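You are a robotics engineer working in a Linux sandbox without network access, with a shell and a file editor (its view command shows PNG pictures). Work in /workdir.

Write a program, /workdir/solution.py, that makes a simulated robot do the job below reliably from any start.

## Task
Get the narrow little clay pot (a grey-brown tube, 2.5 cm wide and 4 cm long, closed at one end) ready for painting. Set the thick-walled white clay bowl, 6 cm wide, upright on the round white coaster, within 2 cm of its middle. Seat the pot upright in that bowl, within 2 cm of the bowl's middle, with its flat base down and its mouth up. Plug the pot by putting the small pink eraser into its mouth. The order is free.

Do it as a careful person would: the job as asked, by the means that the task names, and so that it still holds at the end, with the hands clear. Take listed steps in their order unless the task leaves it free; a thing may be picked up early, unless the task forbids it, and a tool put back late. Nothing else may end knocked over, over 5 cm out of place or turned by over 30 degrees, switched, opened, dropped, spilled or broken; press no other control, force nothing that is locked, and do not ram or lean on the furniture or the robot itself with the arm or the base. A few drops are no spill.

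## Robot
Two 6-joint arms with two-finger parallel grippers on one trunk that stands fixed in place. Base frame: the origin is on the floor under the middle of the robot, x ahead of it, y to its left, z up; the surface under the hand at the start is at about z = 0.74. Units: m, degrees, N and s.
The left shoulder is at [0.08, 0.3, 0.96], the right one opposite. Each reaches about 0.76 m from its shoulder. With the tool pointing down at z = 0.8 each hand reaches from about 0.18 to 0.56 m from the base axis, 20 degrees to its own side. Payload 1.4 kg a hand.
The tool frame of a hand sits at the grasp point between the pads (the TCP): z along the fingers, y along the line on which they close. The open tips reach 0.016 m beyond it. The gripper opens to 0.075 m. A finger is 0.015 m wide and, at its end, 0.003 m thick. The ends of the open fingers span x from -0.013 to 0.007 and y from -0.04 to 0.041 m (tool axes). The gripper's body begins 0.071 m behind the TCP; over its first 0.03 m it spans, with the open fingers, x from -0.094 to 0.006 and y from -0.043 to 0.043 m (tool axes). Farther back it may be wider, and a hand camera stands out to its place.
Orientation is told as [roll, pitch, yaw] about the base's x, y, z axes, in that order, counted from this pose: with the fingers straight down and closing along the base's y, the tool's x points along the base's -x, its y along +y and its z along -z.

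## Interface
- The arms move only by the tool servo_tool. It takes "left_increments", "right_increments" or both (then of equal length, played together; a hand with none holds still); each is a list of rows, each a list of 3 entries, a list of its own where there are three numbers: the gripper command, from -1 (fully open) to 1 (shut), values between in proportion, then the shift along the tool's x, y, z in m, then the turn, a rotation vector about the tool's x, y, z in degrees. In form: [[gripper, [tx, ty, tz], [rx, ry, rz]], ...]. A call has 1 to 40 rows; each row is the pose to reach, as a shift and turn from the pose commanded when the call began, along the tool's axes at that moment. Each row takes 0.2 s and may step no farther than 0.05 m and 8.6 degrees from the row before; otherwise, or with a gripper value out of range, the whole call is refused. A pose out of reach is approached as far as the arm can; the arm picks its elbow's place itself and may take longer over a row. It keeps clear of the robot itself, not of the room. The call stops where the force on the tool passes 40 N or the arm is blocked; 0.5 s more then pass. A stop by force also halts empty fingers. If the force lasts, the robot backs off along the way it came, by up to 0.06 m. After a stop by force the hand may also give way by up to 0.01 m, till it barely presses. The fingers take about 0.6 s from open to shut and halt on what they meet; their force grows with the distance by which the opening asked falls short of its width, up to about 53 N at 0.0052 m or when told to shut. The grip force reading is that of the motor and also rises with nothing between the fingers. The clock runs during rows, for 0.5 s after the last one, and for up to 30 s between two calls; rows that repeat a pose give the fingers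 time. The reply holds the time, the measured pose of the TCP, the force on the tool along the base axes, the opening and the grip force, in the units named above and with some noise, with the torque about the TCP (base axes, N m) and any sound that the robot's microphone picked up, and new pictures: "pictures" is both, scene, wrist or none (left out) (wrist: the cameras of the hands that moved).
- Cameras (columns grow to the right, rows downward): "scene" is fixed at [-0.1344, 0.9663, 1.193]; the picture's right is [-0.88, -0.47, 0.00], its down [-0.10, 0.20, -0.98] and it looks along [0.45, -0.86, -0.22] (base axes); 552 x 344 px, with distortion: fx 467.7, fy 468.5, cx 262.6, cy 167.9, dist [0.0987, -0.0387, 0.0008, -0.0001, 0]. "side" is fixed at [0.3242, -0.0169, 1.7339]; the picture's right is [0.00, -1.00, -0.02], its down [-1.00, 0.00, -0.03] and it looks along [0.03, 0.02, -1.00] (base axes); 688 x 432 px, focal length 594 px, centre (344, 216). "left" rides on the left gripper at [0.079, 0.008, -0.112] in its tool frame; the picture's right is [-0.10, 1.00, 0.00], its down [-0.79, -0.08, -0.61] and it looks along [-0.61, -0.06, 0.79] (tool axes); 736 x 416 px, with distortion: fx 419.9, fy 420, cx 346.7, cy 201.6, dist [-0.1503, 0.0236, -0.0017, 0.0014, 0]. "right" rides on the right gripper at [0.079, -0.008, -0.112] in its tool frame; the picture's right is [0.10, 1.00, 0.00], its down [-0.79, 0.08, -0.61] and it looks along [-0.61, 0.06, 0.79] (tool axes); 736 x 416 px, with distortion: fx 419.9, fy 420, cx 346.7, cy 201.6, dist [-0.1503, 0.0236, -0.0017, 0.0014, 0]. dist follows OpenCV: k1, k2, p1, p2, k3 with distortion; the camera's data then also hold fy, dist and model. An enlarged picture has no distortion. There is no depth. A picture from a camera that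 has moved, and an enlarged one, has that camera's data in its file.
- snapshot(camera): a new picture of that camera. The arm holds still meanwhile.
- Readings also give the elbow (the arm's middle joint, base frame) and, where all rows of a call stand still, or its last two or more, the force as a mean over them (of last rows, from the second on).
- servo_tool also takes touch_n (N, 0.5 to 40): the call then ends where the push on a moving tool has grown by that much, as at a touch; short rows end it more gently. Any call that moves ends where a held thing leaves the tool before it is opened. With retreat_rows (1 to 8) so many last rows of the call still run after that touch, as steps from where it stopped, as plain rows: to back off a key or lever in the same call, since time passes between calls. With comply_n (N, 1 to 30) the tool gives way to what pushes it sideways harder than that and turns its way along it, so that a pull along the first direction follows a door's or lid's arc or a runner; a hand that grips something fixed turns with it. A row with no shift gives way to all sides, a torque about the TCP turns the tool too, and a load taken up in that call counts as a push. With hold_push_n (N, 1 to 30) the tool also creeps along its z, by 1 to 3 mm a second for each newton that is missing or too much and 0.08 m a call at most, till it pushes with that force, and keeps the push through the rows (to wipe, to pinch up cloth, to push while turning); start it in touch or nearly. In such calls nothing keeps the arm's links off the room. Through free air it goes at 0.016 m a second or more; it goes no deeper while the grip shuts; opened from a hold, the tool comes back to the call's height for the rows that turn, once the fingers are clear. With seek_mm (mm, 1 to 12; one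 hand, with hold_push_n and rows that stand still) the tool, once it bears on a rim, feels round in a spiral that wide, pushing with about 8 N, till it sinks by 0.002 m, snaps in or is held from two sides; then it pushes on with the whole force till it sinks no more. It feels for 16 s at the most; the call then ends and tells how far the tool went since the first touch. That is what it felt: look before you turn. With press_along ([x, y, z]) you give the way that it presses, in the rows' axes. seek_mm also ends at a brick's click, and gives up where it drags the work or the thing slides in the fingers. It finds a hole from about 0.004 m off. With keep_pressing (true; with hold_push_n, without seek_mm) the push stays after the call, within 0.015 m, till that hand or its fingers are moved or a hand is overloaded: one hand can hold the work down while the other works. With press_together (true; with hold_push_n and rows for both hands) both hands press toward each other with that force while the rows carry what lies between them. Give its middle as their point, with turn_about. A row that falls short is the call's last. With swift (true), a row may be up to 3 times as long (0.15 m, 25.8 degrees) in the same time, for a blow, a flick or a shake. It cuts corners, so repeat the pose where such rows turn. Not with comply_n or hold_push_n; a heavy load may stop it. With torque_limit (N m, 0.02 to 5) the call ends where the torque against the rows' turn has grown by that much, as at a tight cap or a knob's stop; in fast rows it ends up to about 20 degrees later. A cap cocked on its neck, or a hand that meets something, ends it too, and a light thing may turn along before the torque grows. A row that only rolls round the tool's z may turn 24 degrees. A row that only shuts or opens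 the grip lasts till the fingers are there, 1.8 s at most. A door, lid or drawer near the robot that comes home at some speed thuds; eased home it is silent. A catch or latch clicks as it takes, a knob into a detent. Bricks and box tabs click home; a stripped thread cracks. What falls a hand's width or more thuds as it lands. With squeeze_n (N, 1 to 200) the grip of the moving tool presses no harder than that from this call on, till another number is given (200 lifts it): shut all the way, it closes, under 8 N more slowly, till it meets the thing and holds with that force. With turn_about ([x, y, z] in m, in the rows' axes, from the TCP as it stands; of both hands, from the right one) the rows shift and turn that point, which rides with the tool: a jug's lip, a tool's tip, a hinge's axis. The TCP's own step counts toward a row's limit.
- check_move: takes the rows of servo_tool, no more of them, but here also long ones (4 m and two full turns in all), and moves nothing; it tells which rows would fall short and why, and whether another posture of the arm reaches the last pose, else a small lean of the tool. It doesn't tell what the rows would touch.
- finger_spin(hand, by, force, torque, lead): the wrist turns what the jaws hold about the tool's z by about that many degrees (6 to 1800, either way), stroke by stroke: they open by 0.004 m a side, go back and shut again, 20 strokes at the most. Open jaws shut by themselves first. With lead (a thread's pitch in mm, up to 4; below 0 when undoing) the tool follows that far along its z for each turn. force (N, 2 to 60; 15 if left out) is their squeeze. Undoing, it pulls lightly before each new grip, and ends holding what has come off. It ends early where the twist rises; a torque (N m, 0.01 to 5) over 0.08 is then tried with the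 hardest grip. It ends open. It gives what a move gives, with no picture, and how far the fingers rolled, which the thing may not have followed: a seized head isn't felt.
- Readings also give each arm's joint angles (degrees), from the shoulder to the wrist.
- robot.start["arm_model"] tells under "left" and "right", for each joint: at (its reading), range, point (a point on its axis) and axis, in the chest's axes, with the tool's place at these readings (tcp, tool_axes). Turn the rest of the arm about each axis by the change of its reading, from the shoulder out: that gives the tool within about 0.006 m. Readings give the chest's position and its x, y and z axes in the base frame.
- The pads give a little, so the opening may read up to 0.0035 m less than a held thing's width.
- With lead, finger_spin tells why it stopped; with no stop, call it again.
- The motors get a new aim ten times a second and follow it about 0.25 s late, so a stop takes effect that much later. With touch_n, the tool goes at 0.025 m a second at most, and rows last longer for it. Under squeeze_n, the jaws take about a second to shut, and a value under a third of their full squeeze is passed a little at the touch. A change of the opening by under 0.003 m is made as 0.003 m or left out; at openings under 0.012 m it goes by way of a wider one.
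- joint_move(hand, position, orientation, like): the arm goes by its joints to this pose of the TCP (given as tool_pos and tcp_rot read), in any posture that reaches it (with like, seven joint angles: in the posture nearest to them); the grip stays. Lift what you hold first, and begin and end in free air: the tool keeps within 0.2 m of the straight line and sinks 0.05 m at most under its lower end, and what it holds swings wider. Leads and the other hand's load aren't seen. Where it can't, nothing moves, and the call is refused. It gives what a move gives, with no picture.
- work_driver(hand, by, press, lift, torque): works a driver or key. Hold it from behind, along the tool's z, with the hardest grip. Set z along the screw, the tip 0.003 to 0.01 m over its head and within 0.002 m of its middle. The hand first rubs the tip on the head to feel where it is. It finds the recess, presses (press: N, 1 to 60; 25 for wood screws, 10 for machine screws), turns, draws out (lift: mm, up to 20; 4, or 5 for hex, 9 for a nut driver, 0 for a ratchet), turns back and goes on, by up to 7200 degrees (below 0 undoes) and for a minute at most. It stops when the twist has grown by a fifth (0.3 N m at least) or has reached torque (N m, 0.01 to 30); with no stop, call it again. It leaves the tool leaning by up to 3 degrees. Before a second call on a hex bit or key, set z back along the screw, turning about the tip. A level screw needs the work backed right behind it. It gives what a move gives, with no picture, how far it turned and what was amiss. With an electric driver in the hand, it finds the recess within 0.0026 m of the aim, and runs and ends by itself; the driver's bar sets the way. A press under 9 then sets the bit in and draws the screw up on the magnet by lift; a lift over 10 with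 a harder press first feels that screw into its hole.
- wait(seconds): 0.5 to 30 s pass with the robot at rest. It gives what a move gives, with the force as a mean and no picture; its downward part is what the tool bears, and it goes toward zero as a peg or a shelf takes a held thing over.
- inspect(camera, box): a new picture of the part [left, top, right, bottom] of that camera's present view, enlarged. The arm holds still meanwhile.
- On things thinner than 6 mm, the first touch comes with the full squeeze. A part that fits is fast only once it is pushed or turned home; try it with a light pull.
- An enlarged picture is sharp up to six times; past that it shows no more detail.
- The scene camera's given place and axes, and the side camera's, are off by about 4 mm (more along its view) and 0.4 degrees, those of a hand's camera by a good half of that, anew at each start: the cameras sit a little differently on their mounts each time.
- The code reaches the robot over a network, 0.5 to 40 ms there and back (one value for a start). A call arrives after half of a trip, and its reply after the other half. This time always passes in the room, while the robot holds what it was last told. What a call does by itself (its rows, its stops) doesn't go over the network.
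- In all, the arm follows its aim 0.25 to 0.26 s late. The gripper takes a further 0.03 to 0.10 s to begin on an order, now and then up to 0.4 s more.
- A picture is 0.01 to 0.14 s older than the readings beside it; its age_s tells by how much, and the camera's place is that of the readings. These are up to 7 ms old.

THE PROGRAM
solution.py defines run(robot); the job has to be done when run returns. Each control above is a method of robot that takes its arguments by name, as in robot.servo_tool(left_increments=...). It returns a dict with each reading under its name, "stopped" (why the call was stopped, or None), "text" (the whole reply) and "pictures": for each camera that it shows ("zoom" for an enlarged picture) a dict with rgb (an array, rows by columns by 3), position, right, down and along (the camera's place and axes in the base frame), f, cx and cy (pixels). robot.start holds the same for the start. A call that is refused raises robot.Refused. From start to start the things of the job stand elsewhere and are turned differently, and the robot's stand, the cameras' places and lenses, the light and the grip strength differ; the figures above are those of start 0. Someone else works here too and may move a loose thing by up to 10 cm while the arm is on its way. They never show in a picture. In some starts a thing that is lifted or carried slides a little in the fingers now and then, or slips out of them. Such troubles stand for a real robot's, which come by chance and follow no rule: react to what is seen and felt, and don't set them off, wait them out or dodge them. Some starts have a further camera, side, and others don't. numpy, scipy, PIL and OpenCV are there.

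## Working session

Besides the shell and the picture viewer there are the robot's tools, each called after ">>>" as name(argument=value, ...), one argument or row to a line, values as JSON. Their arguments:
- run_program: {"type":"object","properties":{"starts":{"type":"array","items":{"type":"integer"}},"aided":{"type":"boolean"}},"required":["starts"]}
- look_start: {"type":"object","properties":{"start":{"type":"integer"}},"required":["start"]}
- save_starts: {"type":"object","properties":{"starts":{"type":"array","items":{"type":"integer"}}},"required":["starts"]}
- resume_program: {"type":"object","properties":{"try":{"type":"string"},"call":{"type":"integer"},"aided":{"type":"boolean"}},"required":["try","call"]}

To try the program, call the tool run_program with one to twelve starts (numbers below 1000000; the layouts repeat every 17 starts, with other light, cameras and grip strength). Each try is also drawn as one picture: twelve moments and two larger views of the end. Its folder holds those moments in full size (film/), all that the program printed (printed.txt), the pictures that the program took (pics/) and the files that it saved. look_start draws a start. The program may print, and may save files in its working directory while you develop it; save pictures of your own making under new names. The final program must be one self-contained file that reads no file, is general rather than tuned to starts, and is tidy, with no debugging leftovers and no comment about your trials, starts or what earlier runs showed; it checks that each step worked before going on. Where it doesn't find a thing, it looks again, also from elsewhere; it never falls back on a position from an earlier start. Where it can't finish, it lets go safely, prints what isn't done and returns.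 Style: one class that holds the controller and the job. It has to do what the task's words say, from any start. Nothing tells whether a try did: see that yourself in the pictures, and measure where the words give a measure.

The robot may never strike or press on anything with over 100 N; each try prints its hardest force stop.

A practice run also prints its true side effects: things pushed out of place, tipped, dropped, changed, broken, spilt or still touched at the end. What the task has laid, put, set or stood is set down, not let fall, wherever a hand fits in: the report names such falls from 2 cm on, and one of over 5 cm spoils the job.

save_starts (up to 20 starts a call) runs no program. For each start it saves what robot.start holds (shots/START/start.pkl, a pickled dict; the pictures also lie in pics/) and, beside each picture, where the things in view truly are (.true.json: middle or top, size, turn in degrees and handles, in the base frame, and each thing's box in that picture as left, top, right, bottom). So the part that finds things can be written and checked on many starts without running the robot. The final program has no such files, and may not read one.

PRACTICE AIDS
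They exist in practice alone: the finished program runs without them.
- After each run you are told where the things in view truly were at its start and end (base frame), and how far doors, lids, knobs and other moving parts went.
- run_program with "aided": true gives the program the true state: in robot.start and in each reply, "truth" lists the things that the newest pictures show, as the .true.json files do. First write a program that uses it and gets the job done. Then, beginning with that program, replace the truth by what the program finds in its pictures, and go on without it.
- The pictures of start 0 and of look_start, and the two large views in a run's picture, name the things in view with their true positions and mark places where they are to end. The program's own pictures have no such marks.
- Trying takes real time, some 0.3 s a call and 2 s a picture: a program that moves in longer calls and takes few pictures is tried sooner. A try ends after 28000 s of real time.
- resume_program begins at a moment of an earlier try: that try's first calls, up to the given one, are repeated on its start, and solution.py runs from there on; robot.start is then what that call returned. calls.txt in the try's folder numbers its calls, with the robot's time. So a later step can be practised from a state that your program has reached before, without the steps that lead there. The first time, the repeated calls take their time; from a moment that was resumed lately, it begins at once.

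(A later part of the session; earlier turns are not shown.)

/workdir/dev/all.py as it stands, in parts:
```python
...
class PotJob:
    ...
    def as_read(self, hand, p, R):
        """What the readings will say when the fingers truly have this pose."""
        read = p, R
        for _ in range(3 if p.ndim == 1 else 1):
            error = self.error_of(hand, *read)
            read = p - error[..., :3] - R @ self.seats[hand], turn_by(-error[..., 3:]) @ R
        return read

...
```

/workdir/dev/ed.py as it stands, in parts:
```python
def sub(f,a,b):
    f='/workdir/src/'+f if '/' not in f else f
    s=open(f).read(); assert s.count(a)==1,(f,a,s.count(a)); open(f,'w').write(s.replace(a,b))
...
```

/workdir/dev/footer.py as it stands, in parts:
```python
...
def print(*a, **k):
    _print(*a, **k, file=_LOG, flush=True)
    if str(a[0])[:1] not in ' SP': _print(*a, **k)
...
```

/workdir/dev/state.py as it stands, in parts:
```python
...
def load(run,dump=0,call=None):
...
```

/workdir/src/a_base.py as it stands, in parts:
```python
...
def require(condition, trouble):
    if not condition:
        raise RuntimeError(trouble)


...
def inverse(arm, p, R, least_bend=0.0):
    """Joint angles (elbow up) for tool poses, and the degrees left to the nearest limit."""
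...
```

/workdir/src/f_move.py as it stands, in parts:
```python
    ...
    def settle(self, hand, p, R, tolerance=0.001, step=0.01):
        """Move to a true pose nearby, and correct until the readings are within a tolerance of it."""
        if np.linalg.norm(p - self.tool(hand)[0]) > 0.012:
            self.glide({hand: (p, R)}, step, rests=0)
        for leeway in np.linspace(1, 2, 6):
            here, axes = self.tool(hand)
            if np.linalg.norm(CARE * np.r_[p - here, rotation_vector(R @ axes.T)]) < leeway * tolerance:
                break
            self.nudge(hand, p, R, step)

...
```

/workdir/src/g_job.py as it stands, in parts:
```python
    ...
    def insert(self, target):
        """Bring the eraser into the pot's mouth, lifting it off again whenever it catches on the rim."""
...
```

```bash
cd /workdir; cat src/a_base.py
```

```text
"""Set the clay bowl on the coaster, seat the clay pot in it and plug the pot with the eraser.

The hand cameras are located against the texture of the table, which also tells how far the
arms' readings are off. Stereo gives a relief of the table, and the four things, all bodies of
revolution, are measured by fitting their outlines to the pictures. Each carry is planned for
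reach and clearance, watched by both hands and checked before the next one.
"""
from types import SimpleNamespace as Record

import cv2
import numpy as np
from scipy import ndimage
from scipy.interpolate import interp1d
from scipy.linalg import block_diag
from scipy.spatial import ConvexHull, KDTree
from scipy.spatial.transform import Rotation

HANDS = ("left", "right")
TABLE = 0.74
AREA = np.array([[0.28, -0.48], [0.84, 0.52]])  # corners of the mapped part of the table
CELL = 0.002
TALL = 0.19  # the height assumed for what cannot be seen
UP = np.array([0.0, 0.0, 1.0])
DOWN = np.diag([-1.0, 1.0, -1.0])  # tool axes with the fingers straight down
FULL_OPENING = 0.075
STEP, DARK_INSIDE, DARK_LINE = range(3)  # kinds of edge
POTS = ("pot", "plugged pot")
LONG = POTS + ("eraser",)  # the things that can lie on their side

# Bodies of revolution, in mm as (radius, height above the base).
#   parts: convex pieces of the outside. A third is the plug, whose height varies: it only hides.
#   rings: further edges as (radius, height, outward normal, kind).
#   hollow: the inside, from its floor up.
#   roughness: how far the real thing departs from this.
POT_PARTS = [[(11.2, 0.0), (11.8, 0.9), (12.1, 35.0)],
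             [(12.7, 35.0), (12.8, 36.5), (12.6, 38.6), (10.5, 40.0)]]
POT_RINGS = [(11.6, 34.4, (1, 0), DARK_LINE), (11.3, 0.1, (0, -1), STEP)]
SHAPES = {
    "coaster": Record(
        parts=[[(37.4, 0.0), (37.8, 2.0), (38.3, 5.2), (37.4, 7.0)]],
        rings=[(34.1, 6.9, (0, 1), DARK_LINE)],
        hollow=[(33.5, 6.5)], roughness=0.4),
    "bowl": Record(
        parts=[[(23.0, 0.0), (27.3, 3.7), (29.1, 9.2), (28.5, 14.0), (25.6, 17.7), (21.7, 19.8)]],
        rings=[(18.0, 17.6, (0, 1), DARK_INSIDE)],
        hollow=[(15.0, 10.7), (18.0, 17.6)], roughness=1.0),
    "pot": Record(
        parts=POT_PARTS, rings=POT_RINGS + [(9.0, 39.2, (0, 1), DARK_INSIDE)],
        hollow=[(8.8, 4.0), (9.0, 39.2)], roughness=0.3),
    "plugged pot": Record(
        parts=POT_PARTS + [[(8.5, 40.0), (8.0, 42.0), (6.4, 46.0), (3.5, 48.0)]],
        rings=POT_RINGS + [(8.6, 39.4, (1, 0.5), STEP)], hollow=[], roughness=0.3),
    "eraser": Record(
        parts=[[(7.2, 0.0), (8.3, 2.3), (8.5, 10.1), (8.0, 17.7), (6.4, 21.9), (3.5, 24.2)]],
        rings=[], hollow=[], roughness=0.3),
}

# One finger in the tool's axes, as (x, distance outward from its gripping face, z).
FINGER_PARTS = [
    [(0.007, 0, 0.015), (0.007, 0.002, 0.014), (-0.004, 0, 0.0165), (-0.004, 0.002, 0.016),
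     (-0.022, 0, -0.004), (-0.020, 0.005, -0.005), (0.007, 0, -0.018), (0.007, 0.008, -0.018)],
    [(-0.022, 0, -0.004), (-0.020, 0.005, -0.005), (0.007, 0, -0.018), (0.007, 0.008, -0.018),
     (0.008, 0.024, -0.052), (0.008, 0.024, -0.070), (0.008, 0, -0.070), (-0.050, 0, -0.044),
     (-0.050, 0.012, -0.050)],
    [(-0.050, 0, -0.044), (-0.050, 0.012, -0.050), (-0.094, 0, -0.062), (-0.094, 0.024, -0.064),
     (-0.094, 0.024, -0.072), (0.008, 0.024, -0.070), (0.008, 0, -0.070)]]
# Edges of a finger that its own camera sees against the table, in the same terms.
FINGER_EDGES = [[(0.0070, 0.0087, -0.0180), (0.0070, 0.0030, 0.0090)],
                [(0.0050, 0.0, 0.0155), (-0.0033, 0.0, 0.0159)],
                [(-0.0076, 0.0, 0.0131), (-0.0216, 0.0, -0.0038)]]
# The rest of the hand as boxes (low corner, high corner): rail, motor, wrist, camera.
HAND_BOXES = [((-0.094, -0.045, -0.100), (0.008, 0.045, -0.064)),
              ((-0.080, -0.035, -0.135), (-0.010, 0.035, -0.100)),
              ((-0.092, -0.052, -0.240), (0.012, 0.052, -0.135)),
              ((0.069, -0.024, -0.140), (0.103, 0.024, -0.104))]
CAMERA = np.array([0.079, 0.0, -0.112])
SIGHT = np.array([-0.44, 0.0, 0.898])  # the line of sight that passes clear of the finger tips
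PAD_MIDDLE = -0.001

SUPPORTS = {"eraser": "pot", "bowl": "coaster", "plugged pot": "bowl"}
ENTRY = {None: 0.0, "coaster": 0.001, "bowl": 0.009, "pot": 0.009}  # how far a thing sinks into its support
AIM = {None: 0.01, "coaster": 0.003, "bowl": 0.0015, "pot": 0.0008}  # how well it is centred over it
LEAST_ENTRY = 0.0055  # of the eraser into the pot, before it is let go
LEVEL_OFFSET = 0.0032  # from where the pot leans into the dip of the bowl's floor to where it bridges it
FLUSH = 0.051  # the top of the eraser over the pot's base, once it is well in
PINK = 0.15
# The share of a thing's edges that a fit has to find: from afar or in the fingers, and from close by.
FOUND = {"coaster": 0.35, "bowl": 0.35, "pot": 0.4, "plugged pot": 0.4, "eraser": 0.5}
CONFIRMED = {"coaster": 0.35, "bowl": 0.45, "pot": 0.49, "plugged pot": 0.49, "eraser": 0.58}
# Where the pads take a thing: (height on its axis, depth along the fingers). The first is for seating it.
POT_GRASPS = [(0.029, 0.009), (0.029, 0.013), (0.020, 0.009), (0.020, 0.013), (0.011, 0.009)]
GRASPS = {"bowl": [(0.013, 0.009)], "pot": POT_GRASPS, "plugged pot": POT_GRASPS,
          "eraser": [(0.019, 0.009), (0.017, 0.012), (0.011, 0.012)]}
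LEANS = np.radians(np.arange(-135, 136, 5))
SPINS = np.radians(np.arange(0, 360, 10))
HOVER = 0.045
SQUEEZE = 20
WIDE_BERTH = 0.0145  # a clearance of the hand that leaves nothing to wish for
LOAD_MARGIN = -0.0035  # a load may pass that much closer
SWERVES = (0.0, -0.015, 0.015, -0.03, 0.03, -0.05, 0.05)  # of a load, to the left of its straight way
ARMS_APART = 0.12
LEAST_BEND = np.radians(24)  # of the elbow; a straighter arm reads its friction as a large force
PLAY = np.radians([0.08, 0.76, 0.38, 0.2, 0.15, 0.2])  # how far friction lets each joint trail its aim
SAG = np.radians([0.0, -0.14, -0.12, 0.0, 0.0, 0.0])  # from each joint to the middle of that play
JITTER = np.radians([0.06, 0.15, 0.2, 0.15, 0.3, 0.15])  # scatter of a joint that is moved
STILL = np.radians(0.05)  # a joint's move that is too small to try
CARE = np.array([1, 1, 0.5, 0.035, 0.035, 0.02])  # weights of the tool's shift and turn in fine moves
JOINT_CHOICES = np.array(list(np.ndindex(*[2] * 6)))

# Poses of the left hand, and mirrored of the right one, for a survey: x, y, z, yaw, pitch.
TOUR = [(0.43, 0.29, 0.99, 0, 7), (0.34, 0.30, 0.98, 0, 0), (0.34, 0.225, 0.98, -8, 0),
        (0.35, 0.15, 0.98, -20, 0), (0.43, 0.14, 0.99, -20, 7), (0.43, 0.215, 0.99, -10, 7),
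        (0.515, 0.135, 1.0, -15, 24), (0.52, 0.205, 1.0, -8, 21), (0.52, 0.275, 1.0, 0, 20)]
TOUR_SHIFTS = [(0.0, 0.0, 0.0), (0.01, 0.07, 0.0), (-0.04, -0.015, 0.02)]  # for looking from elsewhere
SURVEY_PASSES = [(0.002, 0.06), (0.002, 0.016), (0.001, 0.004)]
CLOSE_PASSES = [(0.002, 0.024), (0.0012, 0.008), (0.0007, 0.003)]
MOST_STEPS = 26
MOST_TROUBLES = 10


def require(condition, trouble):
    if not condition:
        raise RuntimeError(trouble)


def changed(record, **fields):
    return Record(**{**vars(record), **fields})


# ---------------------------------------------------------------- geometry

def unit(v):
    return v / np.maximum(np.linalg.norm(v, axis=-1, keepdims=True), 1e-12)


def skew(v):
    """Matrices of the cross product with v."""
    upper = np.zeros(np.shape(v) + (3,))
    upper[..., 0, 1], upper[..., 0, 2], upper[..., 1, 2] = -v[..., 2], v[..., 1], -v[..., 0]
    return upper - np.swapaxes(upper, -1, -2)


def turn(axis, angle):
    """Rotation matrices about unit axes, in radians."""
    cross = skew(np.asarray(axis, float))
    angle = np.asarray(angle, float)[..., None, None]
    return np.eye(3) + np.sin(angle) * cross + (1 - np.cos(angle)) * (cross @ cross)


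def turn_by(vector):
    return turn(unit(vector), np.linalg.norm(vector, axis=-1))


def rotation_vector(matrix):
    return Rotation.from_matrix(matrix).as_rotvec()


def apply(matrices, vectors):
    return np.einsum("...ij,...j->...i", matrices, vectors)


def angle_about(axis, start, end):
    return np.arctan2(np.cross(start, end) @ axis,
                      (start * end).sum(-1) - (start @ axis) * (end @ axis))


def frame(axis):
    """Axes whose z is the given one; for a level axis their x points up."""
    first = UP if abs(axis[2]) < 0.7 else np.array([1.0, 0.0, 0.0])
    x = unit(first - axis * (first @ axis))
    return np.array([x, np.cross(axis, x), axis]).T


def turn_onto(start, end):
    """The least rotation that takes one direction to another."""
    return turn(unit(np.cross(start, end)), np.arccos(np.clip(start @ end, -1, 1)))


def degrees_between(a, b):
    return np.degrees(np.arccos(np.clip((a * b).sum(-1), -1, 1)))


def tool_axes(yaw, pitch):
    """Tool axes for fingers that lean forward by pitch toward the bearing yaw, in degrees."""
    return turn(UP, np.radians(yaw)) @ turn([0, 1, 0], -np.radians(pitch)) @ DOWN


def read_tool(reading, hand):
    angles = Rotation.from_euler("xyz", reading[hand + "_tcp_rot"], degrees=True)
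    return np.array(reading[hand + "_tool_pos"]), angles.as_matrix() @ DOWN


def finger_points(points, side, opening):
    return (np.asarray(points) + [0, opening / 2, 0]) * [1, side, 1]


def box_corners(low, high):
    return np.array(np.meshgrid(*zip(low, high))).reshape(3, -1).T


def hand_parts(opening):
    """Convex pieces of the hand, each as its corners in the tool's axes."""
    fingers = [finger_points(part, side, opening) for side in (-1, 1) for part in FINGER_PARTS]
    return fingers + [box_corners(*box) for box in HAND_BOXES]


def hand_points(opening):
    """Points all over the hand, and how much farther than the finger tips each is to keep off."""
    points = []
    for corners in hand_parts(opening):
        share = np.linspace(0, 1, 21)[:, None, None, None]
        lines = (share * corners[:, None] + (1 - share) * corners).reshape(-1, 3)
        spacing = 0.005 if corners[:, 2].max() > 0 else 0.018
        points += [corners, lines[np.unique(np.round(lines / spacing), axis=0, return_index=True)[1]]]
    points = np.vstack(points)
    return points, np.clip(0.08 * (np.linalg.norm(points * [1, 0, 1], axis=1) - 0.025), 0, 0.009)


def blocked(parts, eyes, points, margin):
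    """Which lines from eyes to points pass within a margin of one of the convex parts."""
    hit = False
    for planes in parts:
        start = points @ planes[:, :3].T + planes[:, 3] - margin
        rate = (eyes - points) @ planes[:, :3].T
        crossing = -start / np.where(rate == 0, 1e-12, rate)
        hit = hit | (np.where(rate < 0, crossing, 0).max(-1) < np.where(rate < 0, 1, crossing).min(-1))
    return hit


def faces(corners):
    return ConvexHull(corners).equations


# ---------------------------------------------------------------- arms

def make_arm(start, hand):
    """The six real joints of an arm, as they stand at the start."""
    model = start["arm_model"][hand]
    chest, chest_axes = np.array(start["chest position"]), np.array(start["chest axes"])
    real = np.ptp(model["range"], axis=1) > 0
    arm = Record(real=real, at=np.radians(model["at"])[real], limits=np.radians(model["range"])[real],
                 points=np.array(model["point"])[real] @ chest_axes + chest,
                 axes=unit(np.array(model["axis"])[real] @ chest_axes),
                 p=np.array(model["tcp"]) @ chest_axes + chest,
                 R=Rotation.from_matrix((model["tool_axes"] @ chest_axes).T).as_matrix())
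    arm.aim, arm.doubt, arm.bias = inverse(arm, *read_tool(start, hand))[0], np.full(6, 0.2), SAG
    return arm


def forward(arm, q):
    """Tool place, tool axes, joint points and joint axes for joint angles q."""
    R, shift = np.broadcast_to(np.eye(3), q.shape[:-1] + (3, 3)), np.zeros(3)
    points, axes = [], []
    for i in range(6):
        points.append(R @ arm.points[i] + shift)
        axes.append(R @ arm.axes[i])
        R = R @ turn(arm.axes[i], q[..., i] - arm.at[i])
        shift = points[-1] - R @ arm.points[i]
    return R @ arm.p + shift, R @ arm.R, np.stack(points, -2), np.stack(axes, -2)


def inverse(arm, p, R, least_bend=0.0):
    """Joint angles (elbow up) for tool poses, and the degrees left to the nearest limit."""
    base, shoulder, elbow, pitch_joint, swing_joint, roll_joint = arm.points
    yaw_axis, pitch_axis, _, _, swing_axis, roll_axis = arm.axes
    wrist = roll_joint + roll_axis * ((swing_joint - roll_joint) @ roll_axis)
    R = R @ arm.R.T
    aim = p + R @ (wrist - arm.p) - base
    yaw = angle_about(yaw_axis, wrist - base, aim)
    R, aim = turn(yaw_axis, -yaw) @ R, apply(turn(yaw_axis, -yaw), aim) + base
    pitch = angle_about(pitch_axis, np.cross(pitch_axis, roll_axis),
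                        np.cross(pitch_axis, R @ roll_axis))
    R = turn(pitch_axis, -pitch) @ R
    swing = angle_about(swing_axis, roll_axis, R @ roll_axis)
    roll = angle_about(roll_axis, swing_axis, turn(swing_axis, -swing) @ R @ swing_axis)
    span = aim + turn(pitch_axis, pitch) @ (pitch_joint - wrist) - shoulder
    upper, lower = elbow - shoulder, pitch_joint - elbow
    a, b = np.linalg.norm(upper), np.linalg.norm(lower)
    cosine = ((span * span).sum(-1) - a * a - b * b) / (2 * a * b)
    bend = np.arccos(np.clip(cosine, -1, 1))
    fold = np.maximum(bend, least_bend) - angle_about(pitch_axis, upper, lower)
    lift = angle_about(pitch_axis, upper + turn(pitch_axis, fold) @ lower, span)
    q = arm.at + np.stack([yaw, lift, fold, pitch - lift - fold, swing, roll], -1)
    q = (q + np.pi) % (2 * np.pi) - np.pi
    room = np.minimum(q - arm.limits[:, 0], arm.limits[:, 1] - q).min(-1)
    return q, np.degrees(np.minimum(room, 0.7 * (bend - LEAST_BEND)))


def jacobian(arm, q):
    """The tool's shift and turn (rows) for a turn of each joint (columns)."""
    p, _, points, axes = forward(arm, q)
    return np.swapaxes(np.concatenate([np.cross(axes, p[..., None, :] - points), axes], -1), -1, -2)


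def error_modes(arm, q):
    """Likely ways in which the true tool pose (shift, turn) departs from its reading at q.

    Each column is one standard deviation of a joint's offset, its sag or play under the
    hand's weight, or the seat of the tool or of the arm's base."""
    p, R, points, axes = forward(arm, q)
    joints = jacobian(arm, q)
    weight = p + R @ [-0.04, 0.0, -0.11]
    lever = np.cross(axes, weight[..., None, :] - points)[..., None, :, 2]
    tool, base = np.zeros(joints.shape), np.zeros(joints.shape) + np.eye(6)
    tool[..., :3, :3] = tool[..., 3:, 3:] = R
    base[..., :3, 3:] = -skew(p - arm.points[0])
    return np.concatenate([
        joints * np.radians([0.3, 0.4, 0.5, 2.5, 2.5, 2.5]),
        joints * lever * np.radians([0.0, 1.5, 2.0, 7.0, 7.0, 0.0]),
        joints * np.tanh(lever / 0.01) * np.radians([0.0, 0.0, 0.0, 0.3, 0.3, 0.0]),
        tool * [0.002, 0.002, 0.002, 0.006, 0.006, 0.006],
        base * [0.002, 0.002, 0.003, 0.002, 0.002, 0.002]], -1)


def local_error(q, others):
    """Covariance of the part of the error that is shared by similar postures only."""
    near = np.exp(-((q[..., None, :] - others) ** 2).sum(-1) / (2 * 0.5 ** 2))
    return near[..., None] * np.repeat([0.0007, 0.004], 3) ** 2


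# ---------------------------------------------------------------- pictures

def make_view(picture, opening=None):
    """A picture without distortion, with its camera."""
    rgb, f = picture["rgb"], picture["f"]
    centre = np.array([picture["cx"], picture["cy"]]) - 0.5
    valid = np.ones(rgb.shape[:2], np.uint8)
    if np.any(picture.get("dist", 0)):
        rim = np.array(rgb.shape[1::-1]) // 14
        old = np.array([[f, 0, centre[0]], [0, picture.get("fy", f), centre[1]], [0, 0, 1]])
        centre = centre + rim
        new = np.array([[f, 0, centre[0]], [0, f, centre[1]], [0, 0, 1]])
        maps = cv2.initUndistortRectifyMap(old, np.array(picture["dist"], float), None, new,
                                           tuple(rgb.shape[1::-1] + 2 * rim), cv2.CV_32FC1)
        rgb = cv2.remap(rgb, *maps, cv2.INTER_CUBIC, borderMode=cv2.BORDER_REPLICATE)
        valid = cv2.remap(valid, *maps, cv2.INTER_NEAREST)
    axes = np.array([picture["right"], picture["down"], picture["along"]]).T
    return Record(rgb=rgb, grey=cv2.cvtColor(rgb, cv2.COLOR_RGB2GRAY), valid=valid, free=valid,
                  f=f, centre=centre, opening=opening,
                  p=np.array(picture["position"], float), R=Rotation.from_matrix(axes).as_matrix())


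def log_colours(rgb):
    return cv2.LUT(rgb, np.log(np.arange(256, dtype=np.float32) + 12))


def project(view, points):
    """Pixels and depths of points."""
    local = (points - view.p) @ view.R
    depth = np.maximum(local[..., 2], 1e-3)
    return view.f * local[..., :2] / depth[..., None] + view.centre, depth


def plane_to_picture(view, origin, first, second):
    """Homography from the grid origin + column * first + row * second to the picture."""
    lens = np.array([[view.f, 0, view.centre[0]], [0, view.f, view.centre[1]], [0, 0, 1]])
    return lens @ view.R.T @ np.array([first, second, origin - view.p]).T


def warp(image, homography, size, smooth=True):
    kind = cv2.INTER_LINEAR if smooth else cv2.INTER_NEAREST
    return cv2.warpPerspective(image, homography, tuple(size), flags=kind | cv2.WARP_INVERSE_MAP)


def sample(image, pixels, smooth=True):
    flat = pixels.reshape(len(pixels), -1, 2).astype(np.float32)
    values = cv2.remap(image, flat, None, cv2.INTER_LINEAR if smooth else cv2.INTER_NEAREST)
    return values.reshape(pixels.shape[:-1] + image.shape[2:])


def mask_parts(view, parts, margin):
    """The picture's valid pixels, less those within a margin (m) of the given convex parts."""
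    free = view.valid.copy()
    for corners in parts:
        pixels, depth = project(view, corners)
        if depth.min() > 0.004:
            hull = cv2.convexHull(np.int32(np.round(np.clip(pixels, -2e4, 2e4))))
            cv2.fillConvexPoly(free, hull, 0)
            cv2.polylines(free, [hull], True, 0, int(2 * margin * view.f / depth.max()) + 1)
    return free


# ---------------------------------------------------------------- locating the cameras

def table_footprint(view, x, y):
    """The length of table that one pixel covers at the places (x, y)."""
    dx, dy, dz = x - view.p[0], y - view.p[1], TABLE - view.p[2]
    depth = dx * view.R[0, 2] + dy * view.R[1, 2] + dz * view.R[2, 2]
    return np.where(depth > 0, depth * np.sqrt(dx * dx + dy * dy + dz * dz) / (-dz * view.f), 1.0)


def table_cover(view, spacing, pitch, low=AREA[0], high=AREA[1]):
    """On a grid of this spacing, where the view shows the table sharply enough for that pitch."""
    x, y = (np.arange(a, b, spacing) for a, b in zip(low, high))
    grid = plane_to_picture(view, np.r_[low, TABLE], [0, spacing, 0], [spacing, 0, 0])
    seen = warp(view.free, grid, (len(y), len(x)), smooth=False) > 0
    return seen & (table_footprint(view, x[:, None], y) < 2.5 * pitch)


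def flatten(view, pitch, low, high):
    """The fine texture of the table, as this view shows it, seen from straight above."""
    seen = table_cover(view, pitch, pitch, low, high).astype(np.float32)
    fine = plane_to_picture(view, np.r_[low - pitch / 4, TABLE], [0, pitch / 2, 0], [pitch / 2, 0, 0])
    grey = warp(log_colours(view.grey), fine, 2 * np.array(seen.shape[::-1]))
    grey = cv2.resize(grey, seen.shape[::-1], interpolation=cv2.INTER_AREA)
    seen = cv2.erode(seen, np.ones((3, 3)))

    def blur(image, sigma):
        total = cv2.GaussianBlur(seen, (0, 0), sigma)
        return cv2.GaussianBlur(image * seen, (0, 0), sigma) / (total + 1e-6)

    texture = blur(grey, 0.8) - blur(grey, 3.5)
    texture *= seen / np.sqrt(blur(texture * texture, 5) + 0.008 ** 2)
    return Record(texture=texture, seen=seen, pitch=pitch, low=low, view=view)


def peak_offset(w):
    """Where the top of a 3 x 3 window lies, between its pixels; None on a mere ridge."""
    mixed = (w[0, 0] + w[2, 2] - w[0, 2] - w[2, 0]) / 4
    down, across = w[0, 1] + w[2, 1] - 2 * w[1, 1], w[1, 0] + w[1, 2] - 2 * w[1, 1]
    if (down + across) / 2 + np.hypot((down - across) / 2, mixed) > -0.02:
        return None
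    slope_down, slope_across = (w[2, 1] - w[0, 1]) / 2, (w[1, 2] - w[1, 0]) / 2
    step = [mixed * slope_across - across * slope_down, mixed * slope_down - down * slope_across]
    return np.clip(np.array(step) / (down * across - mixed * mixed), -1, 1)


def match_table(a, b, reach):
    """Rays of two flattened views that meet on the table, or None if too few do."""
    half = 12
    both = cv2.erode(a.seen * b.seen, np.ones((2 * half + 1,) * 2), borderValue=0)
    if both.sum() < 600:
        return None
    corners = cv2.cornerMinEigenVal(a.texture, 2 * half - 3) * both
    tile = max(8, int(np.sqrt(both.sum() / 200)))
    padded, pairs = np.pad(b.texture, reach), []
    for top, left in np.unique(np.argwhere(corners[::2, ::2] > 1e-3) * 2 // tile, axis=0) * tile:
        window = corners[top:top + tile, left:left + tile]
        row, col = np.add(np.unravel_index(window.argmax(), window.shape), (top, left))
        patch = a.texture[row - half:row + half + 1, col - half:col + half + 1]
        around = padded[row - half:row + half + 1 + 2 * reach, col - half:col + half + 1 + 2 * reach]
        score = cv2.matchTemplate(around, patch, cv2.TM_CCOEFF_NORMED)
        i, j = np.unravel_index(score.argmax(), score.shape)
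        if score[i, j] > 0.5 and 0 < min(i, j) and max(i, j) < 2 * reach:
            offset = peak_offset(score[i - 1:i + 2, j - 1:j + 2])
            if offset is not None:
                pairs.append([(row, col), offset + (row + i - reach, col + j - reach)])
    if len(pairs) < 12:
        return None
    pairs = np.array(pairs)
    _, agree = cv2.findHomography(pairs[:, 0], pairs[:, 1], cv2.RANSAC, 1.2)
    if agree is None or agree.sum() < 12:
        return None
    places = np.insert(a.low + a.pitch * pairs[agree[:, 0] > 0], 2, TABLE, axis=2)
    return Record(rays=[(places[:, k] - flat.view.p) @ flat.view.R for k, flat in enumerate((a, b))],
                  pitch=a.pitch)


def table_hits(view, rays):
    """Where rays meet the table, and how that changes with the camera's shift and turn."""
    rays = rays @ view.R.T
    rays = rays * (TABLE - view.p[2]) / rays[:, 2:]
    along = np.tile(np.eye(3)[:2], (len(rays), 1, 1))
    along[:, :, 2] = -rays[:, :2] / rays[:, 2:]
    return view.p[:2] + rays[:, :2], np.concatenate([along, -along @ skew(rays)], 2)


def match_equations(a, b, match, slack):
    """Weighted linear equations in the twelve pose changes of two matched views."""
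    (hits_a, change_a), (hits_b, change_b) = table_hits(a, match.rays[0]), table_hits(b, match.rays[1])
    gap, change = hits_a - hits_b, np.concatenate([change_a, -change_b], 2)
    change[:, :, [2, 8]] -= gap[:, :, None] / (a.p[2] + b.p[2] - 2 * TABLE)  # no gain by shrinking
    misfit = np.linalg.norm(gap, axis=1) / (0.5 * match.pitch * slack)
    weight = 1 / (1.5 * match.pitch * np.sqrt(1 + misfit ** 2))
    return (change * weight[:, None, None]).reshape(-1, 12), (gap * weight[:, None]).ravel()


def match_misfit(a, b, match):
    gap = table_hits(a, match.rays[0])[0] - table_hits(b, match.rays[1])[0]
    return np.median(np.linalg.norm(gap, axis=1))


def reading_error(view):
    """Shift and turn of the tool from its reading, and how the camera's pose changes them."""
    rotation = view.R @ view.read_R.T
    lever = rotation @ (view.tool[0] - view.read_p)
    change = np.eye(6)
    change[:3, 3:] = -skew(lever)
    return np.r_[view.p + lever - view.tool[0], rotation_vector(rotation)], change


def error_covariance(views):
    """Joint covariance of the reading errors at the views of one arm."""
    modes, q = np.concatenate([v.modes for v in views]), np.array([v.q for v in views])
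    local = np.einsum("ijk,kl->ikjl", local_error(q, q), np.eye(6)).reshape(len(modes), -1)
    noise = np.tile(np.repeat([0.0003, 0.0015], 3), len(views))
    return modes @ modes.T + local + np.diag(noise ** 2)


def adjust_views(views, first, matches, slacks):
    """Move the cameras from the first on, so that rays meet and the arms' errors stay plausible."""
    slots = np.arange(6 * len(views)).reshape(-1, 6)
    groups = [[i for i, v in enumerate(views) if v.hand == hand] for hand in HANDS]
    priors = [np.linalg.inv(error_covariance([views[i] for i in group])) for group in groups]
    for slack in slacks:
        normal, slope = np.zeros((slots.size, slots.size)), np.zeros(slots.size)
        for pair, match in matches.items():
            change, gap = match_equations(views[pair[0]], views[pair[1]], match, slack)
            k = slots[list(pair)].ravel()
            normal[np.ix_(k, k)] += change.T @ change
            slope[k] += change.T @ gap
        for group, prior in zip(groups, priors):
            errors, changes = zip(*(reading_error(views[i]) for i in group))
            change, k = block_diag(*changes), slots[group].ravel()
            normal[np.ix_(k, k)] += change.T @ prior @ change
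            slope[k] += change.T @ prior @ np.concatenate(errors)
        steps = -np.linalg.solve(normal[6 * first:, 6 * first:], slope[6 * first:])
        for view, step in zip(views[first:], steps.reshape(-1, 6)):
            view.p, view.R = view.p + step[:3], turn_by(step[3:]) @ view.R
```

```bash
cd /workdir; cat > dev/q56.py <<'E'
import pickle, numpy as np, sys
np.set_printoptions(precision=2, suppress=True, linewidth=200)
C = pickle.load(open('runs/032_start56/cmd.pkl','rb'))
# find calls between clock 120 and 175
for i,(n,k,r) in enumerate(C):
    if 128 < r.get('clock',0) < 175 and n=='servo_tool' and 'left_increments' in k:
        rows=k['left_increments']
        print(i, r['clock'], len(rows), 'last', np.array(rows[-1][1])*1e3, np.array(rows[-1][2]), 'pos', np.array(r['left_tool_pos'])*1e3, 'q', np.array(r['left_joint angles']), 'F', r['left_wrist_force'], r['stopped'])
        t=r['text']
        extra=[l for l in t.split('\n') if not l.startswith(('left_','right_','clock','chest'))]
        if any(len(l)>3 for l in extra): print('     ', extra[:4])
E
python dev/q56.py | cut -c1-330
```

```text
92 130.1 1 last [-3.27 -0.6  -3.83] [ 0.32 -0.49 -0.17] pos [597.  197.2 755.7] q [ 15.8  62.9   0.   62.3  33.1 115.4  37.9] F [-3.5, 0.7, -0.7] None
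      ["left joints allow a turn about the tool's z of: [160.0, -80.0]"]
93 132.2 3 last [0. 0. 0.] [0 0 0] pos [596.8 196.9 755.1] q [ 15.8  62.9   0.   62.6  32.7 115.4  38. ] F [-0.1, -0.8, -0.3] None
      ["left joints allow a turn about the tool's z of: [160.0, -80.0]"]
94 133.6 4 last [-16.79  -0.13 -22.66] [ 0.62 -0.68 -0.46] pos [596.2 196.7 774.1] q [ 15.8  60.9   0.   61.9  35.5 115.4  38. ] F [0.0, 0.3, -2.1] None
      ["left joints allow a turn about the tool's z of: [160.0, -80.0]"]
97 136.8 2 last [-4.52  0.84 -7.92] [-0.09  0.1   0.05] pos [595.4 197.1 782.8] q [ 15.8  59.9   0.   61.8  36.6 115.4  38. ] F [-1.4, -0.1, -2.4] None
      ["left joints allow a turn about the tool's z of: [160.0, -80.0]"]
98 139.7 12 last [ -5.07 -76.28 -39.16] [28.14 -1.29 41.98] pos [621.7 121.5 815.4] q [18.2 62.7  0.  49.4 37.2 91.  -4.2] F [7.1, -2.0, -0.2] None
      ["left joints allow a turn about the tool's z of: [110.0, -120.0]"]
104 148.7 6 last [23.99 -3.81 22.51] [ 0.54  6.49 -0.86] pos [615.7 121.1 796.3] q [18.3 70.3  0.  37.4 46.9 90.7 -3.8] F [-11.0, 5.0, 0.0] None
      ["left joints allow a turn about the tool's z of: [110.0, -120.0]"]
105 150.0 2 last [-8.81  0.6   0.81] [-0.08 -0.34  0.38] pos [618.3 120.  786.7] q [18.4 76.6  0.  26.5 53.  90.8 -3.9] F [13.7, -4.5, -3.1] None
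      ["left joints allow a turn about the tool's z of: [110.0, -120.0]"]
106 151.2 3 last [-10.83   2.07 -10.84] [-0.28 -1.51 -0.93] pos [630.  116.2 814.2] q [18.3 75.1  0.  24.2 53.1 90.8 -3.3] F [7.6, -2.2, -0.8] None
      ["left joints allow a turn about the tool's z of: [110.0, -120.0]"]
107 152.5 4 last [12.82 -0.76 12.74] [ 0.07  2.08 -0.59] pos [623.9 118.1 796.4] q [18.3 76.1  0.  25.6 52.7 90.8 -2.7] F [5.8, -1.6, 0.1] None
      ["left joints allow a turn about the tool's z of: [110.0, -120.0]"]
108 153.6 3 last [-10.19  -0.16 -11.72] [ 0.08 -1.63  1.52] pos [628.  116.4 811.4] q [18.4 73.3  0.  28.5 50.7 90.8 -3.5] F [1.1, -0.2, 0.3] None
      ["left joints allow a turn about the tool's z of: [110.0, -120.0]"]
109 154.8 3 last [11.33 -0.41 13.31] [-0.12  1.19 -0.92] pos [623.  118.  796.2] q [18.4 74.   0.  30.  50.  90.9 -3.2] F [1.3, -1.0, -0.5] None
      ["left joints allow a turn about the tool's z of: [110.0, -120.0]"]
110 156.4 3 last [-10.11   0.79 -12.99] [-0.15 -1.65 -0.18] pos [623.2 118.1 803.4] q [18.4 73.5  0.  29.6 50.7 90.9 -2.9] F [1.5, 0.0, 0.3] None
      ["left joints allow a turn about the tool's z of: [110.0, -120.0]"]
115 161.8 3 last [ 4.94 -0.43 12.12] [ 0.1   1.44 -0.58] pos [617.9 120.  783.4] q [18.3 81.9  0.  16.3 58.7 90.9 -2.5] F [-0.4, -0.2, 0.4] None
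      ["left joints allow a turn about the tool's z of: [110.0, -120.0]"]
116 163.5 6 last [-15.64   1.37 -11.25] [-0.17 -2.78  0.17] pos [642.1 111.4 827.8] q [18.4 77.5  0.  17.2 54.5 90.9 -2.5] F [-4.7, 1.9, 2.6] None
      ["left joints allow a turn about the tool's z of: [110.0, -120.0]"]
120 170.6 3 last [ 11.29  -1.88 -15.74] [0.1  1.09 0.11] pos [620.1 117.9 825.5] q [18.4 65.8  0.  40.4 45.3 90.9 -2.5] F [-14.3, 5.2, -1.0] None
      ["left joints allow a turn about the tool's z of: [110.0, -120.0]"]
121 172.7 8 last [  15.32 -112.3    10.63] [ 5.47 -3.01 10.52] pos [575.8  37.8 812.5] q [28.1 61.1  0.  52.8 36.8 92.9 -3.9] F [-13.5, 11.2, 2.8] None
      ["left joints allow a turn about the tool's z of: [110.0, -120.0]"]
122 174.2 5 last [17.09 -2.99 30.22] [ 0.28 -0.24 -0.38] pos [566.1  24.2 771.9] q [29.1 63.9  0.  56.5 30.6 90.8 -3.5] F [-10.7, 6.4, 2.1] None
      ["left joints allow a turn about the tool's z of: [110.0, -120.0]"]
```

```bash
cd /workdir; cat > dev/minbend.py <<'E'
import pickle, numpy as np, sys, glob
for d in sorted(glob.glob('runs/02[3-9]_*')+glob.glob('runs/03*_*')):
    try: C = pickle.load(open(d+'/cmd.pkl','rb'))
    except Exception: continue
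    q=np.array([[r['left_joint angles'],r['right_joint angles']] for n,k,r in C if 'left_joint angles' in r])
    if not len(q): continue
    e=q[:,:,3].min()
    if e<46: print(d, 'min elbow', e, 'n<40', (q[:,:,3]<40).sum())
E
python dev/minbend.py; cat src/e_see.py
```

```text
runs/023_start18 min elbow 44.4 n<40 0
runs/023_start22 min elbow 39.1 n<40 8
runs/023_start25 min elbow 38.7 n<40 1
runs/025_start26 min elbow 38.6 n<40 1
runs/025_start27 min elbow 33.0 n<40 26
runs/025_start28 min elbow 39.2 n<40 3
runs/025_start29 min elbow 37.7 n<40 1
runs/025_start30 min elbow 37.3 n<40 3
runs/025_start32 min elbow 36.4 n<40 3
runs/025_start33 min elbow 44.8 n<40 0
runs/026_start19 min elbow 45.5 n<40 0
runs/026_start33 min elbow 37.6 n<40 5
runs/028_start37 min elbow 43.4 n<40 0
runs/028_start40 min elbow 45.9 n<40 0
runs/029_start43 min elbow 41.1 n<40 0
runs/029_start44 min elbow 44.8 n<40 0
runs/029_start47 min elbow 42.4 n<40 0
runs/029_start48 min elbow 45.3 n<40 0
runs/029_start49 min elbow 43.1 n<40 0
runs/029_start50 min elbow 45.9 n<40 0
runs/029_start52 min elbow 45.7 n<40 0
runs/030_start0 min elbow 11.5 n<40 5
runs/030_start3 min elbow 45.5 n<40 0
runs/030_start5 min elbow 42.6 n<40 0
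runs/031_start2 min elbow 44.9 n<40 0
runs/031_start3 min elbow 37.0 n<40 2
runs/031_start5 min elbow 39.7 n<40 1
runs/032_start56 min elbow 16.3 n<40 13
runs/032_start57 min elbow 45.3 n<40 0
runs/032_start60 min elbow 39.8 n<40 2
runs/032_start62 min elbow 45.8 n<40 0
runs/032_start63 min elbow 43.6 n<40 0
runs/032_start64 min elbow 40.1 n<40 0
runs/032_start66 min elbow 38.3 n<40 1
runs/032_start67 min elbow 36.4 n<40 5

    # ------------------------------------------------------------ where the hands truly are

    def joints(self, hand):
        return inverse(self.arms[hand], *read_tool(self.reading, hand))[0]

    def opening(self, hand):
        return self.reading[hand + "_grip_width"]

    def error_at(self, hand, q):
        """The shift and turn from read to true tool pose that the pictures predict at q."""
        learnt = self.errors.get(hand)
        if learnt is None:
            return np.zeros(q.shape[:-1] + (6,))
        local = (local_error(q, learnt.q) * learnt.weights).sum(-2)
        return error_modes(self.arms[hand], q) @ learnt.modes + local

    def learn_errors(self):
        for hand in HANDS:
            views = [view for view in self.views if view.hand == hand]
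            errors = np.concatenate([reading_error(view)[0] for view in views])
            weights = np.linalg.solve(error_covariance(views), errors)
            self.errors[hand] = Record(q=np.array([view.q for view in views]),
                                       weights=weights.reshape(-1, 6),
                                       modes=np.concatenate([view.modes for view in views]).T @ weights)

    def error_of(self, hand, p, R):
        return self.error_at(hand, inverse(self.arms[hand], p, R)[0])

    def as_true(self, hand, p, R):
        """The true pose of the fingers when the tool is read at this pose."""
        error = self.error_of(hand, p, R)
        R = turn_by(error[..., 3:]) @ R
        return p + error[..., :3] + R @ self.seats[hand], R

    def as_read(self, hand, p, R):
        """What the readings will say when the fingers truly have this pose."""
        read = p, R
        for _ in range(3 if p.ndim == 1 else 1):
            error = self.error_of(hand, *read)
            read = p - error[..., :3] - R @ self.seats[hand], turn_by(-error[..., 3:]) @ R
        return read

    def tool(self, hand):
        return self.as_true(hand, *read_tool(self.reading, hand))

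    def holds(self, hand):
        return self.held is not None and self.held.hand == hand

    def held_pose(self):
        return in_base(self.held.grip, *self.tool(self.held.hand))

    def hand_corners(self, hand):
        p, R = self.tool(hand)
        return [p + part @ R.T for part in hand_parts(self.opening(hand))]

    # ------------------------------------------------------------ pictures

    def mask(self, view):
        """Note what the two hands, and a thing that they hold, hide in a view."""
        own, other = self.hand_corners(view.hand)[:-3], self.hand_corners(self.other(view.hand))
        held = [] if self.held is None else [hull_points(self.held.name, self.held_pose())]
        view.parts = [faces(corners) for corners in own + other]
        view.free = mask_parts(view, own + held, 0.0035) & mask_parts(view, other, 0.012)

    def new_view(self, picture, hand):
        """A hand camera's picture, placed as well as is known before matching it."""
        view = make_view(picture, self.opening(hand))
        view.hand, view.q, view.tool = hand, self.joints(hand), read_tool(self.reading, hand)
        if view.opening > FULL_OPENING - 0.003:
            seat, share = fit_fingers(view, *view.tool)
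            if share > 0.65:
                self.seat_fits[hand].append(seat)
                self.seats[hand] = np.median(self.seat_fits[hand], axis=0)
        view.modes = error_modes(self.arms[hand], view.q)
        view.read_p, view.read_R, view.located = view.p, view.R, False
        error = self.error_at(hand, view.q)
        view.R = turn_by(error[3:]) @ view.R
        view.p = view.tool[0] + error[:3] + turn_by(error[3:]) @ (view.p - view.tool[0])
        self.mask(view)
        return view

    def locate(self, new, passes):
        """Fix the poses of new views by the table, in passes of (pitch, reach), and keep them."""
        views, first, matches = self.views + new, len(self.views), {}
        for pitch, reach in passes:
            covers = np.array([table_cover(view, 0.008, pitch) for view in views])
            for j in range(first, len(views)):
                shared = (covers[:j] & covers[j]).sum((1, 2))
                order = [i for i in np.argsort(-shared) if shared[i] > 40]
                same = [i for i in order if views[i].hand == views[j].hand]
                for i in same[:4] + [i for i in order if i not in same][:2]:
                    cells = np.argwhere(covers[i] & covers[j])
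                    low, high = AREA[0] + 0.008 * (cells.min(0) - 1), AREA[0] + 0.008 * (cells.max(0) + 1)
                    match = match_table(*(flatten(views[k], pitch, low, high) for k in (i, j)),
                                        int(reach / pitch))
                    if match is not None:
                        matches[i, j] = match
            adjust_views(views, first, matches, (27, 9, 3, 1, 1) if reach > 0.01 else (4, 1, 1))
            matches = {(i, j): match for (i, j), match in matches.items()
                       if match_misfit(views[i], views[j], match) < 1.5 * match.pitch}
        for j, view in enumerate(new, first):
            view.located = sum(len(match.rays[0]) for pair, match in matches.items() if j in pair) >= 30
        self.views += [changed(view, rgb=None, valid=None) for view in new if view.located or not first]
        self.learn_errors()

    def enlarge(self, view, picture, target):
        """The part of a camera's view around a place, enlarged; or the view, if it is that close."""
        pixel, depth = project(view, target)
        size = np.array(picture["rgb"].shape[1::-1])
        half = size / 2 * np.clip(0.1 * view.f / depth / size[1], 1 / 6, 1)
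        if half[1] > 0.3 * size[1]:
            return view
        centre = np.clip(pixel - view.centre + (picture["cx"], picture["cy"]), half, size - half)
        box = np.r_[centre - half, centre + half].astype(int).tolist()
        return make_view(self.robot.inspect(camera=view.hand, box=box)["pictures"]["zoom"])

    def look(self, hands, target):
        """Close views of a place by the cameras of these hands, with the cameras' true poses."""
        self.note(self.robot.wait(seconds=0.5))
        pictures = [self.robot.snapshot(camera=hand)["pictures"][hand] for hand in hands]
        views = [self.new_view(picture, hand) for picture, hand in zip(pictures, hands)]
        zooms = [self.enlarge(view, picture, target) for view, picture in zip(views, pictures)]
        for k, (picture, hand, zoom) in enumerate(zip(pictures, hands, zooms)):
            view = views[k]
            self.locate([view], CLOSE_PASSES)
            if not view.located:
                view = self.new_view(picture, hand)
            self.mask(view)
            views[k] = changed(view, rgb=zoom.rgb, valid=zoom.valid, f=zoom.f, centre=zoom.centre)
        return views

    # ------------------------------------------------------------ finding the things

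    def relief(self, *without):
        """The heights of all that is on the table, but for the things named."""
        return np.maximum(self.clutter, self.relief_of_things(*without))

    def relief_of_things(self, *without):
        return np.max([0 * self.clutter] + [heights_of(name, pose) for name, pose in self.things.items()
                                            if name not in without], axis=0)

    def tour(self, shift):
        """Views of the whole table, by both hands."""
        views = []
        for k, (*place, yaw, pitch) in enumerate(TOUR):
            goals = {hand: (np.add(place, shift) * [1, side, 1], tool_axes(side * yaw, pitch))
                     for hand, side in zip(HANDS, (1, -1))}
            for hand in HANDS:
                if k == 0:
                    self.travel(hand, *goals[hand])
                self.grips[hand] = 1.0 if 0 < k < len(TOUR) - 1 else -1.0
            self.glide(goals, rests=4)
            for hand in HANDS:
                picture = self.note(self.robot.snapshot(camera=hand))["pictures"][hand]
                views.append(self.new_view(picture, hand))
        self.locate(views, SURVEY_PASSES)
        return views

    def survey(self):
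        """Measure the relief of the table and find the things, from elsewhere if one is missing."""
        self.last_seen.update(self.things)
        for shift in TOUR_SHIFTS:
            views = self.tour(shift)
            typical, greatest = measure_relief(views)
            self.clutter, self.spots = cautious(greatest), plain_spots(views, typical, 20)
            self.things = {}
            for name in ("bowl", "coaster", self.pot, "eraser"):
                if name in self.missing() and self.find(name, views, np.nan_to_num(typical)) and name in POTS:
                    self.check_plug(views)
            for name, pose in self.things.items():
                self.erase(name, pose)
            if not self.missing():
                self.measure_perch(views)
                self.lost, self.surveyed = set(), True
                return
        raise RuntimeError("could not find the " + " and the ".join(self.missing()))

    def missing(self):
        wanted = ["bowl", "coaster", self.pot] + ["eraser"] * (self.pot == "pot")
        return [name for name in wanted if name not in self.things]

    def erase(self, name, pose):
        """Take a thing out of the clutter, with its blurred border but without its neighbours."""
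        top = hull_points(name, pose)[:, 2].max() - TABLE
        near = footprint(name, pose, 0.012) & (self.clutter < top + 0.008)
        neighbours = widen(np.where(near, 0, self.clutter), 0.01) * ~footprint(name, pose, 0.002)
        self.clutter = np.where(near, np.minimum(self.clutter, neighbours), self.clutter)

    def guesses(self, name, heights):
        """Poses in which a thing may be, each with a spread and with how unlikely it is."""
        flat, perched = loose(0.003, 0.001, 1.5, 10), loose(0.004, 0.002, 8, 10)
        guesses = [(self.last_seen[name], flat, 0.1)] if name in self.last_seen else []
        under = np.zeros(heights.shape)
        if name in LONG and "coaster" in self.things:
            under = heights_of("coaster", self.things["coaster"])
        poses = likely_poses(name, heights - under, [UP], 5)
        if name in LONG:
            poses += likely_poses(name, heights - under, turn(UP, np.radians(np.arange(0, 180, 15)))[:, :, 0], 5)
            poses += [(resting(name, middle(name, pose), -pose.axis), cost + 0.15 * is_upright(pose))
                      for pose, cost in poses if name == "pot" or not is_upright(pose)]
        guesses += [(make_pose(pose.p + look_up(under, middle(name, pose)) * UP, pose.axis), flat, cost)
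                    for pose, cost in poses]
        if name == "bowl" and self.last_seen:
            stack = np.where(heights > 0.032, 0.012, heights - floor_of("coaster"))
            guesses += [(make_pose(pose.p + floor_of("coaster") * UP), flat, cost)
                        for pose, cost in likely_poses(name, stack, [UP], 3)]
        if name == "coaster" and "bowl" in self.things:
            guesses += [(resting(name, self.things["bowl"].p + step), flat, 0.2)
                        for step in 0.008 * np.array([[0, 0, 0], [1, 0, 0], [-1, 0, 0], [0, 1, 0], [0, -1, 0]])]
        support = "bowl" if name in POTS else SUPPORTS.get(name)
        if name in LONG and support in self.things:
            seat = self.seat(support)
            if look_up(widen(heights, 0.01), seat.p) > seat.p[2] - TABLE + 0.018:
                guesses += [(seat, perched, 0.2)] + [(pose, perched, 0.25) for pose in tilted(seat, 22, 6)]
                guesses += [(make_pose(pose.p + 0.01 * UP - 0.4 * height_of(name) * pose.axis * [1, 1, 0],
                                       pose.axis), perched, 0.3)
                            for degrees in (50, 75) for pose in tilted(seat, degrees, 8)]
        return guesses

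    def find(self, name, views, heights):
        """Look for a thing in the views of a survey; False if it is not seen."""
        best, best_value = None, 0.0
        for pose, spread, cost in self.guesses(name, heights):
            relief = np.where(footprint(name, pose, 0.008), np.minimum(self.relief_of_things(), heights), heights)
            seeing = best_views(views, name, pose, relief, 6)
            fit = fit_thing(name, pose, seeing, spread, relief, 0.0006)
            if name in self.last_seen:
                cost += min(3 * max(apart(fit.pose.p, self.last_seen[name].p) - 0.13, 0), 0.2)
            if fit.share > FOUND[name] and fit.share - cost > best_value:
                if name != "eraser" or is_pink(seeing, middle(name, fit.pose)):
                    best, best_value = fit.pose, fit.share - cost
        if best is not None:
            self.things[name] = best
        return best is not None

    def footing(self, name, pose):
        """The level pose on the table or on the coaster that is close to a pose; None if there is none."""
        centre = middle(name, pose)
        level = resting(name, centre, unit(pose.axis * ([0, 0, 1] if abs(pose.axis[2]) > 0.7 else [1, 1, 0])))
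        if name != "coaster" and "coaster" in self.things and apart(centre, self.things["coaster"].p) < 0.02:
            level.p[2] += floor_of("coaster")
        close = abs(middle(name, level)[2] - centre[2]) < 0.003
        return level if close and (name not in LONG or degrees_between(level.axis, pose.axis) < 7) else None

    def measure_perch(self, views):
        """A bowl that is higher than its footing lies on something, and will be tilted."""
        bowl = self.things["bowl"]
        if self.footing("bowl", bowl) is None:
            guesses = [make_pose(middle("bowl", bowl) - pose.axis * height_of("bowl") / 2, pose.axis)
                       for pose in [bowl] + tilted(bowl, 18, 6)]
            self.refit("bowl", best_views(views, "bowl", bowl, self.relief("bowl"), 6),
                       loose(0.003, 0.002, 6, 10), guesses)

    def refit(self, name, views, spread, guesses=(), may_hide=False):
        """Measure a thing that stands or lies somewhere anew; False if it is not where it was.

        One that may hide behind the others keeps its pose if it does."""
        if self.held is not None:
            held = faces(hull_points(self.held.name, self.held_pose()))
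            views = [changed(view, parts=view.parts + [held]) for view in views]
        relief, pose = self.relief(name), self.things[name]
        fit = max((fit_thing(name, guess, views, spread, relief)
                   for guess in guesses or [self.footing(name, pose) or pose]), key=lambda fit: fit.share)
        if fit.count < 15 and may_hide:
            return True
        if fit.share < CONFIRMED[name] + 0.1 and name in LONG:
            leaning = fit_thing(name, pose, views, loose(0.003, 0.002, 5, 5), relief)
            fit = leaning if leaning.share > fit.share + 0.08 else fit
        if fit.share < self.needed[name] or fit.count < 15:
            self.needed[name] = max(self.needed[name] - 0.04, FOUND[name])
            self.lost.add(name)
            return False
        self.things[name] = fit.pose
        return True

    def check_plug(self, views):
        """Note whether the eraser is well in the pot. If it stands high there, it stays a thing of its own."""
        self.things.pop("eraser", None)
        pot = self.things[self.pot]
        relief = np.where(footprint("pot", pot, 0.008), 0, self.relief())
        facing = mouth_views(pot, views, relief)
        if not facing or "eraser" not in self.last_seen:
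            return
        top = plug_top(pot, facing, relief)
        plugged = top is not None and (self.pot == "plugged pot" or top < FLUSH + 0.006 * self.pressed)
        del self.things[self.pot]
        self.pot = "plugged pot" if plugged else "pot"
        self.things[self.pot] = self.last_seen[self.pot] = pot
        if top is not None and self.pot == "pot":
            self.things["eraser"] = make_pose(on_axis(pot, top - height_of("eraser")), pot.axis)
            if not self.refit("eraser", views, loose(0.001, 0.002, 4)):
                del self.things["eraser"]
```

```bash
cd /workdir; cp -r src src_032; cat dev/ed.py | head -20; python - <<'E'
import sys; sys.path.insert(0,'dev')
from ed import sub
sub('f_move.py', '''        """Move to a true pose nearby, and correct until the readings are within a tolerance of it."""
''', '''        """Move to a true pose nearby, and correct until the readings are within a tolerance of it."""
        require(inverse(self.arms[hand], *self.as_read(hand, p, R))[1] > -4, f"the {hand} arm does not reach that far")
''')
E
grep -n "does not reach" src/*.py | awk '{print length($0)}'; sh dev/build.sh; awk 'length>120' src/*.py
```

```text
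def sub(f,a,b):
    f='/workdir/src/'+f if '/' not in f else f
    s=open(f).read(); assert s.count(a)==1,(f,a,s.count(a)); open(f,'w').write(s.replace(a,b))
def between(f,a,b,new):
    f='/workdir/src/'+f if '/' not in f else f
    s=open(f).read(); assert s.count(a)==1,(f,a,s.count(a)); i=s.index(a); j=s.index(b,i) if b else len(s); open(f,'w').write(s[:i]+new+s[j:])
136
2083 solution.py
```

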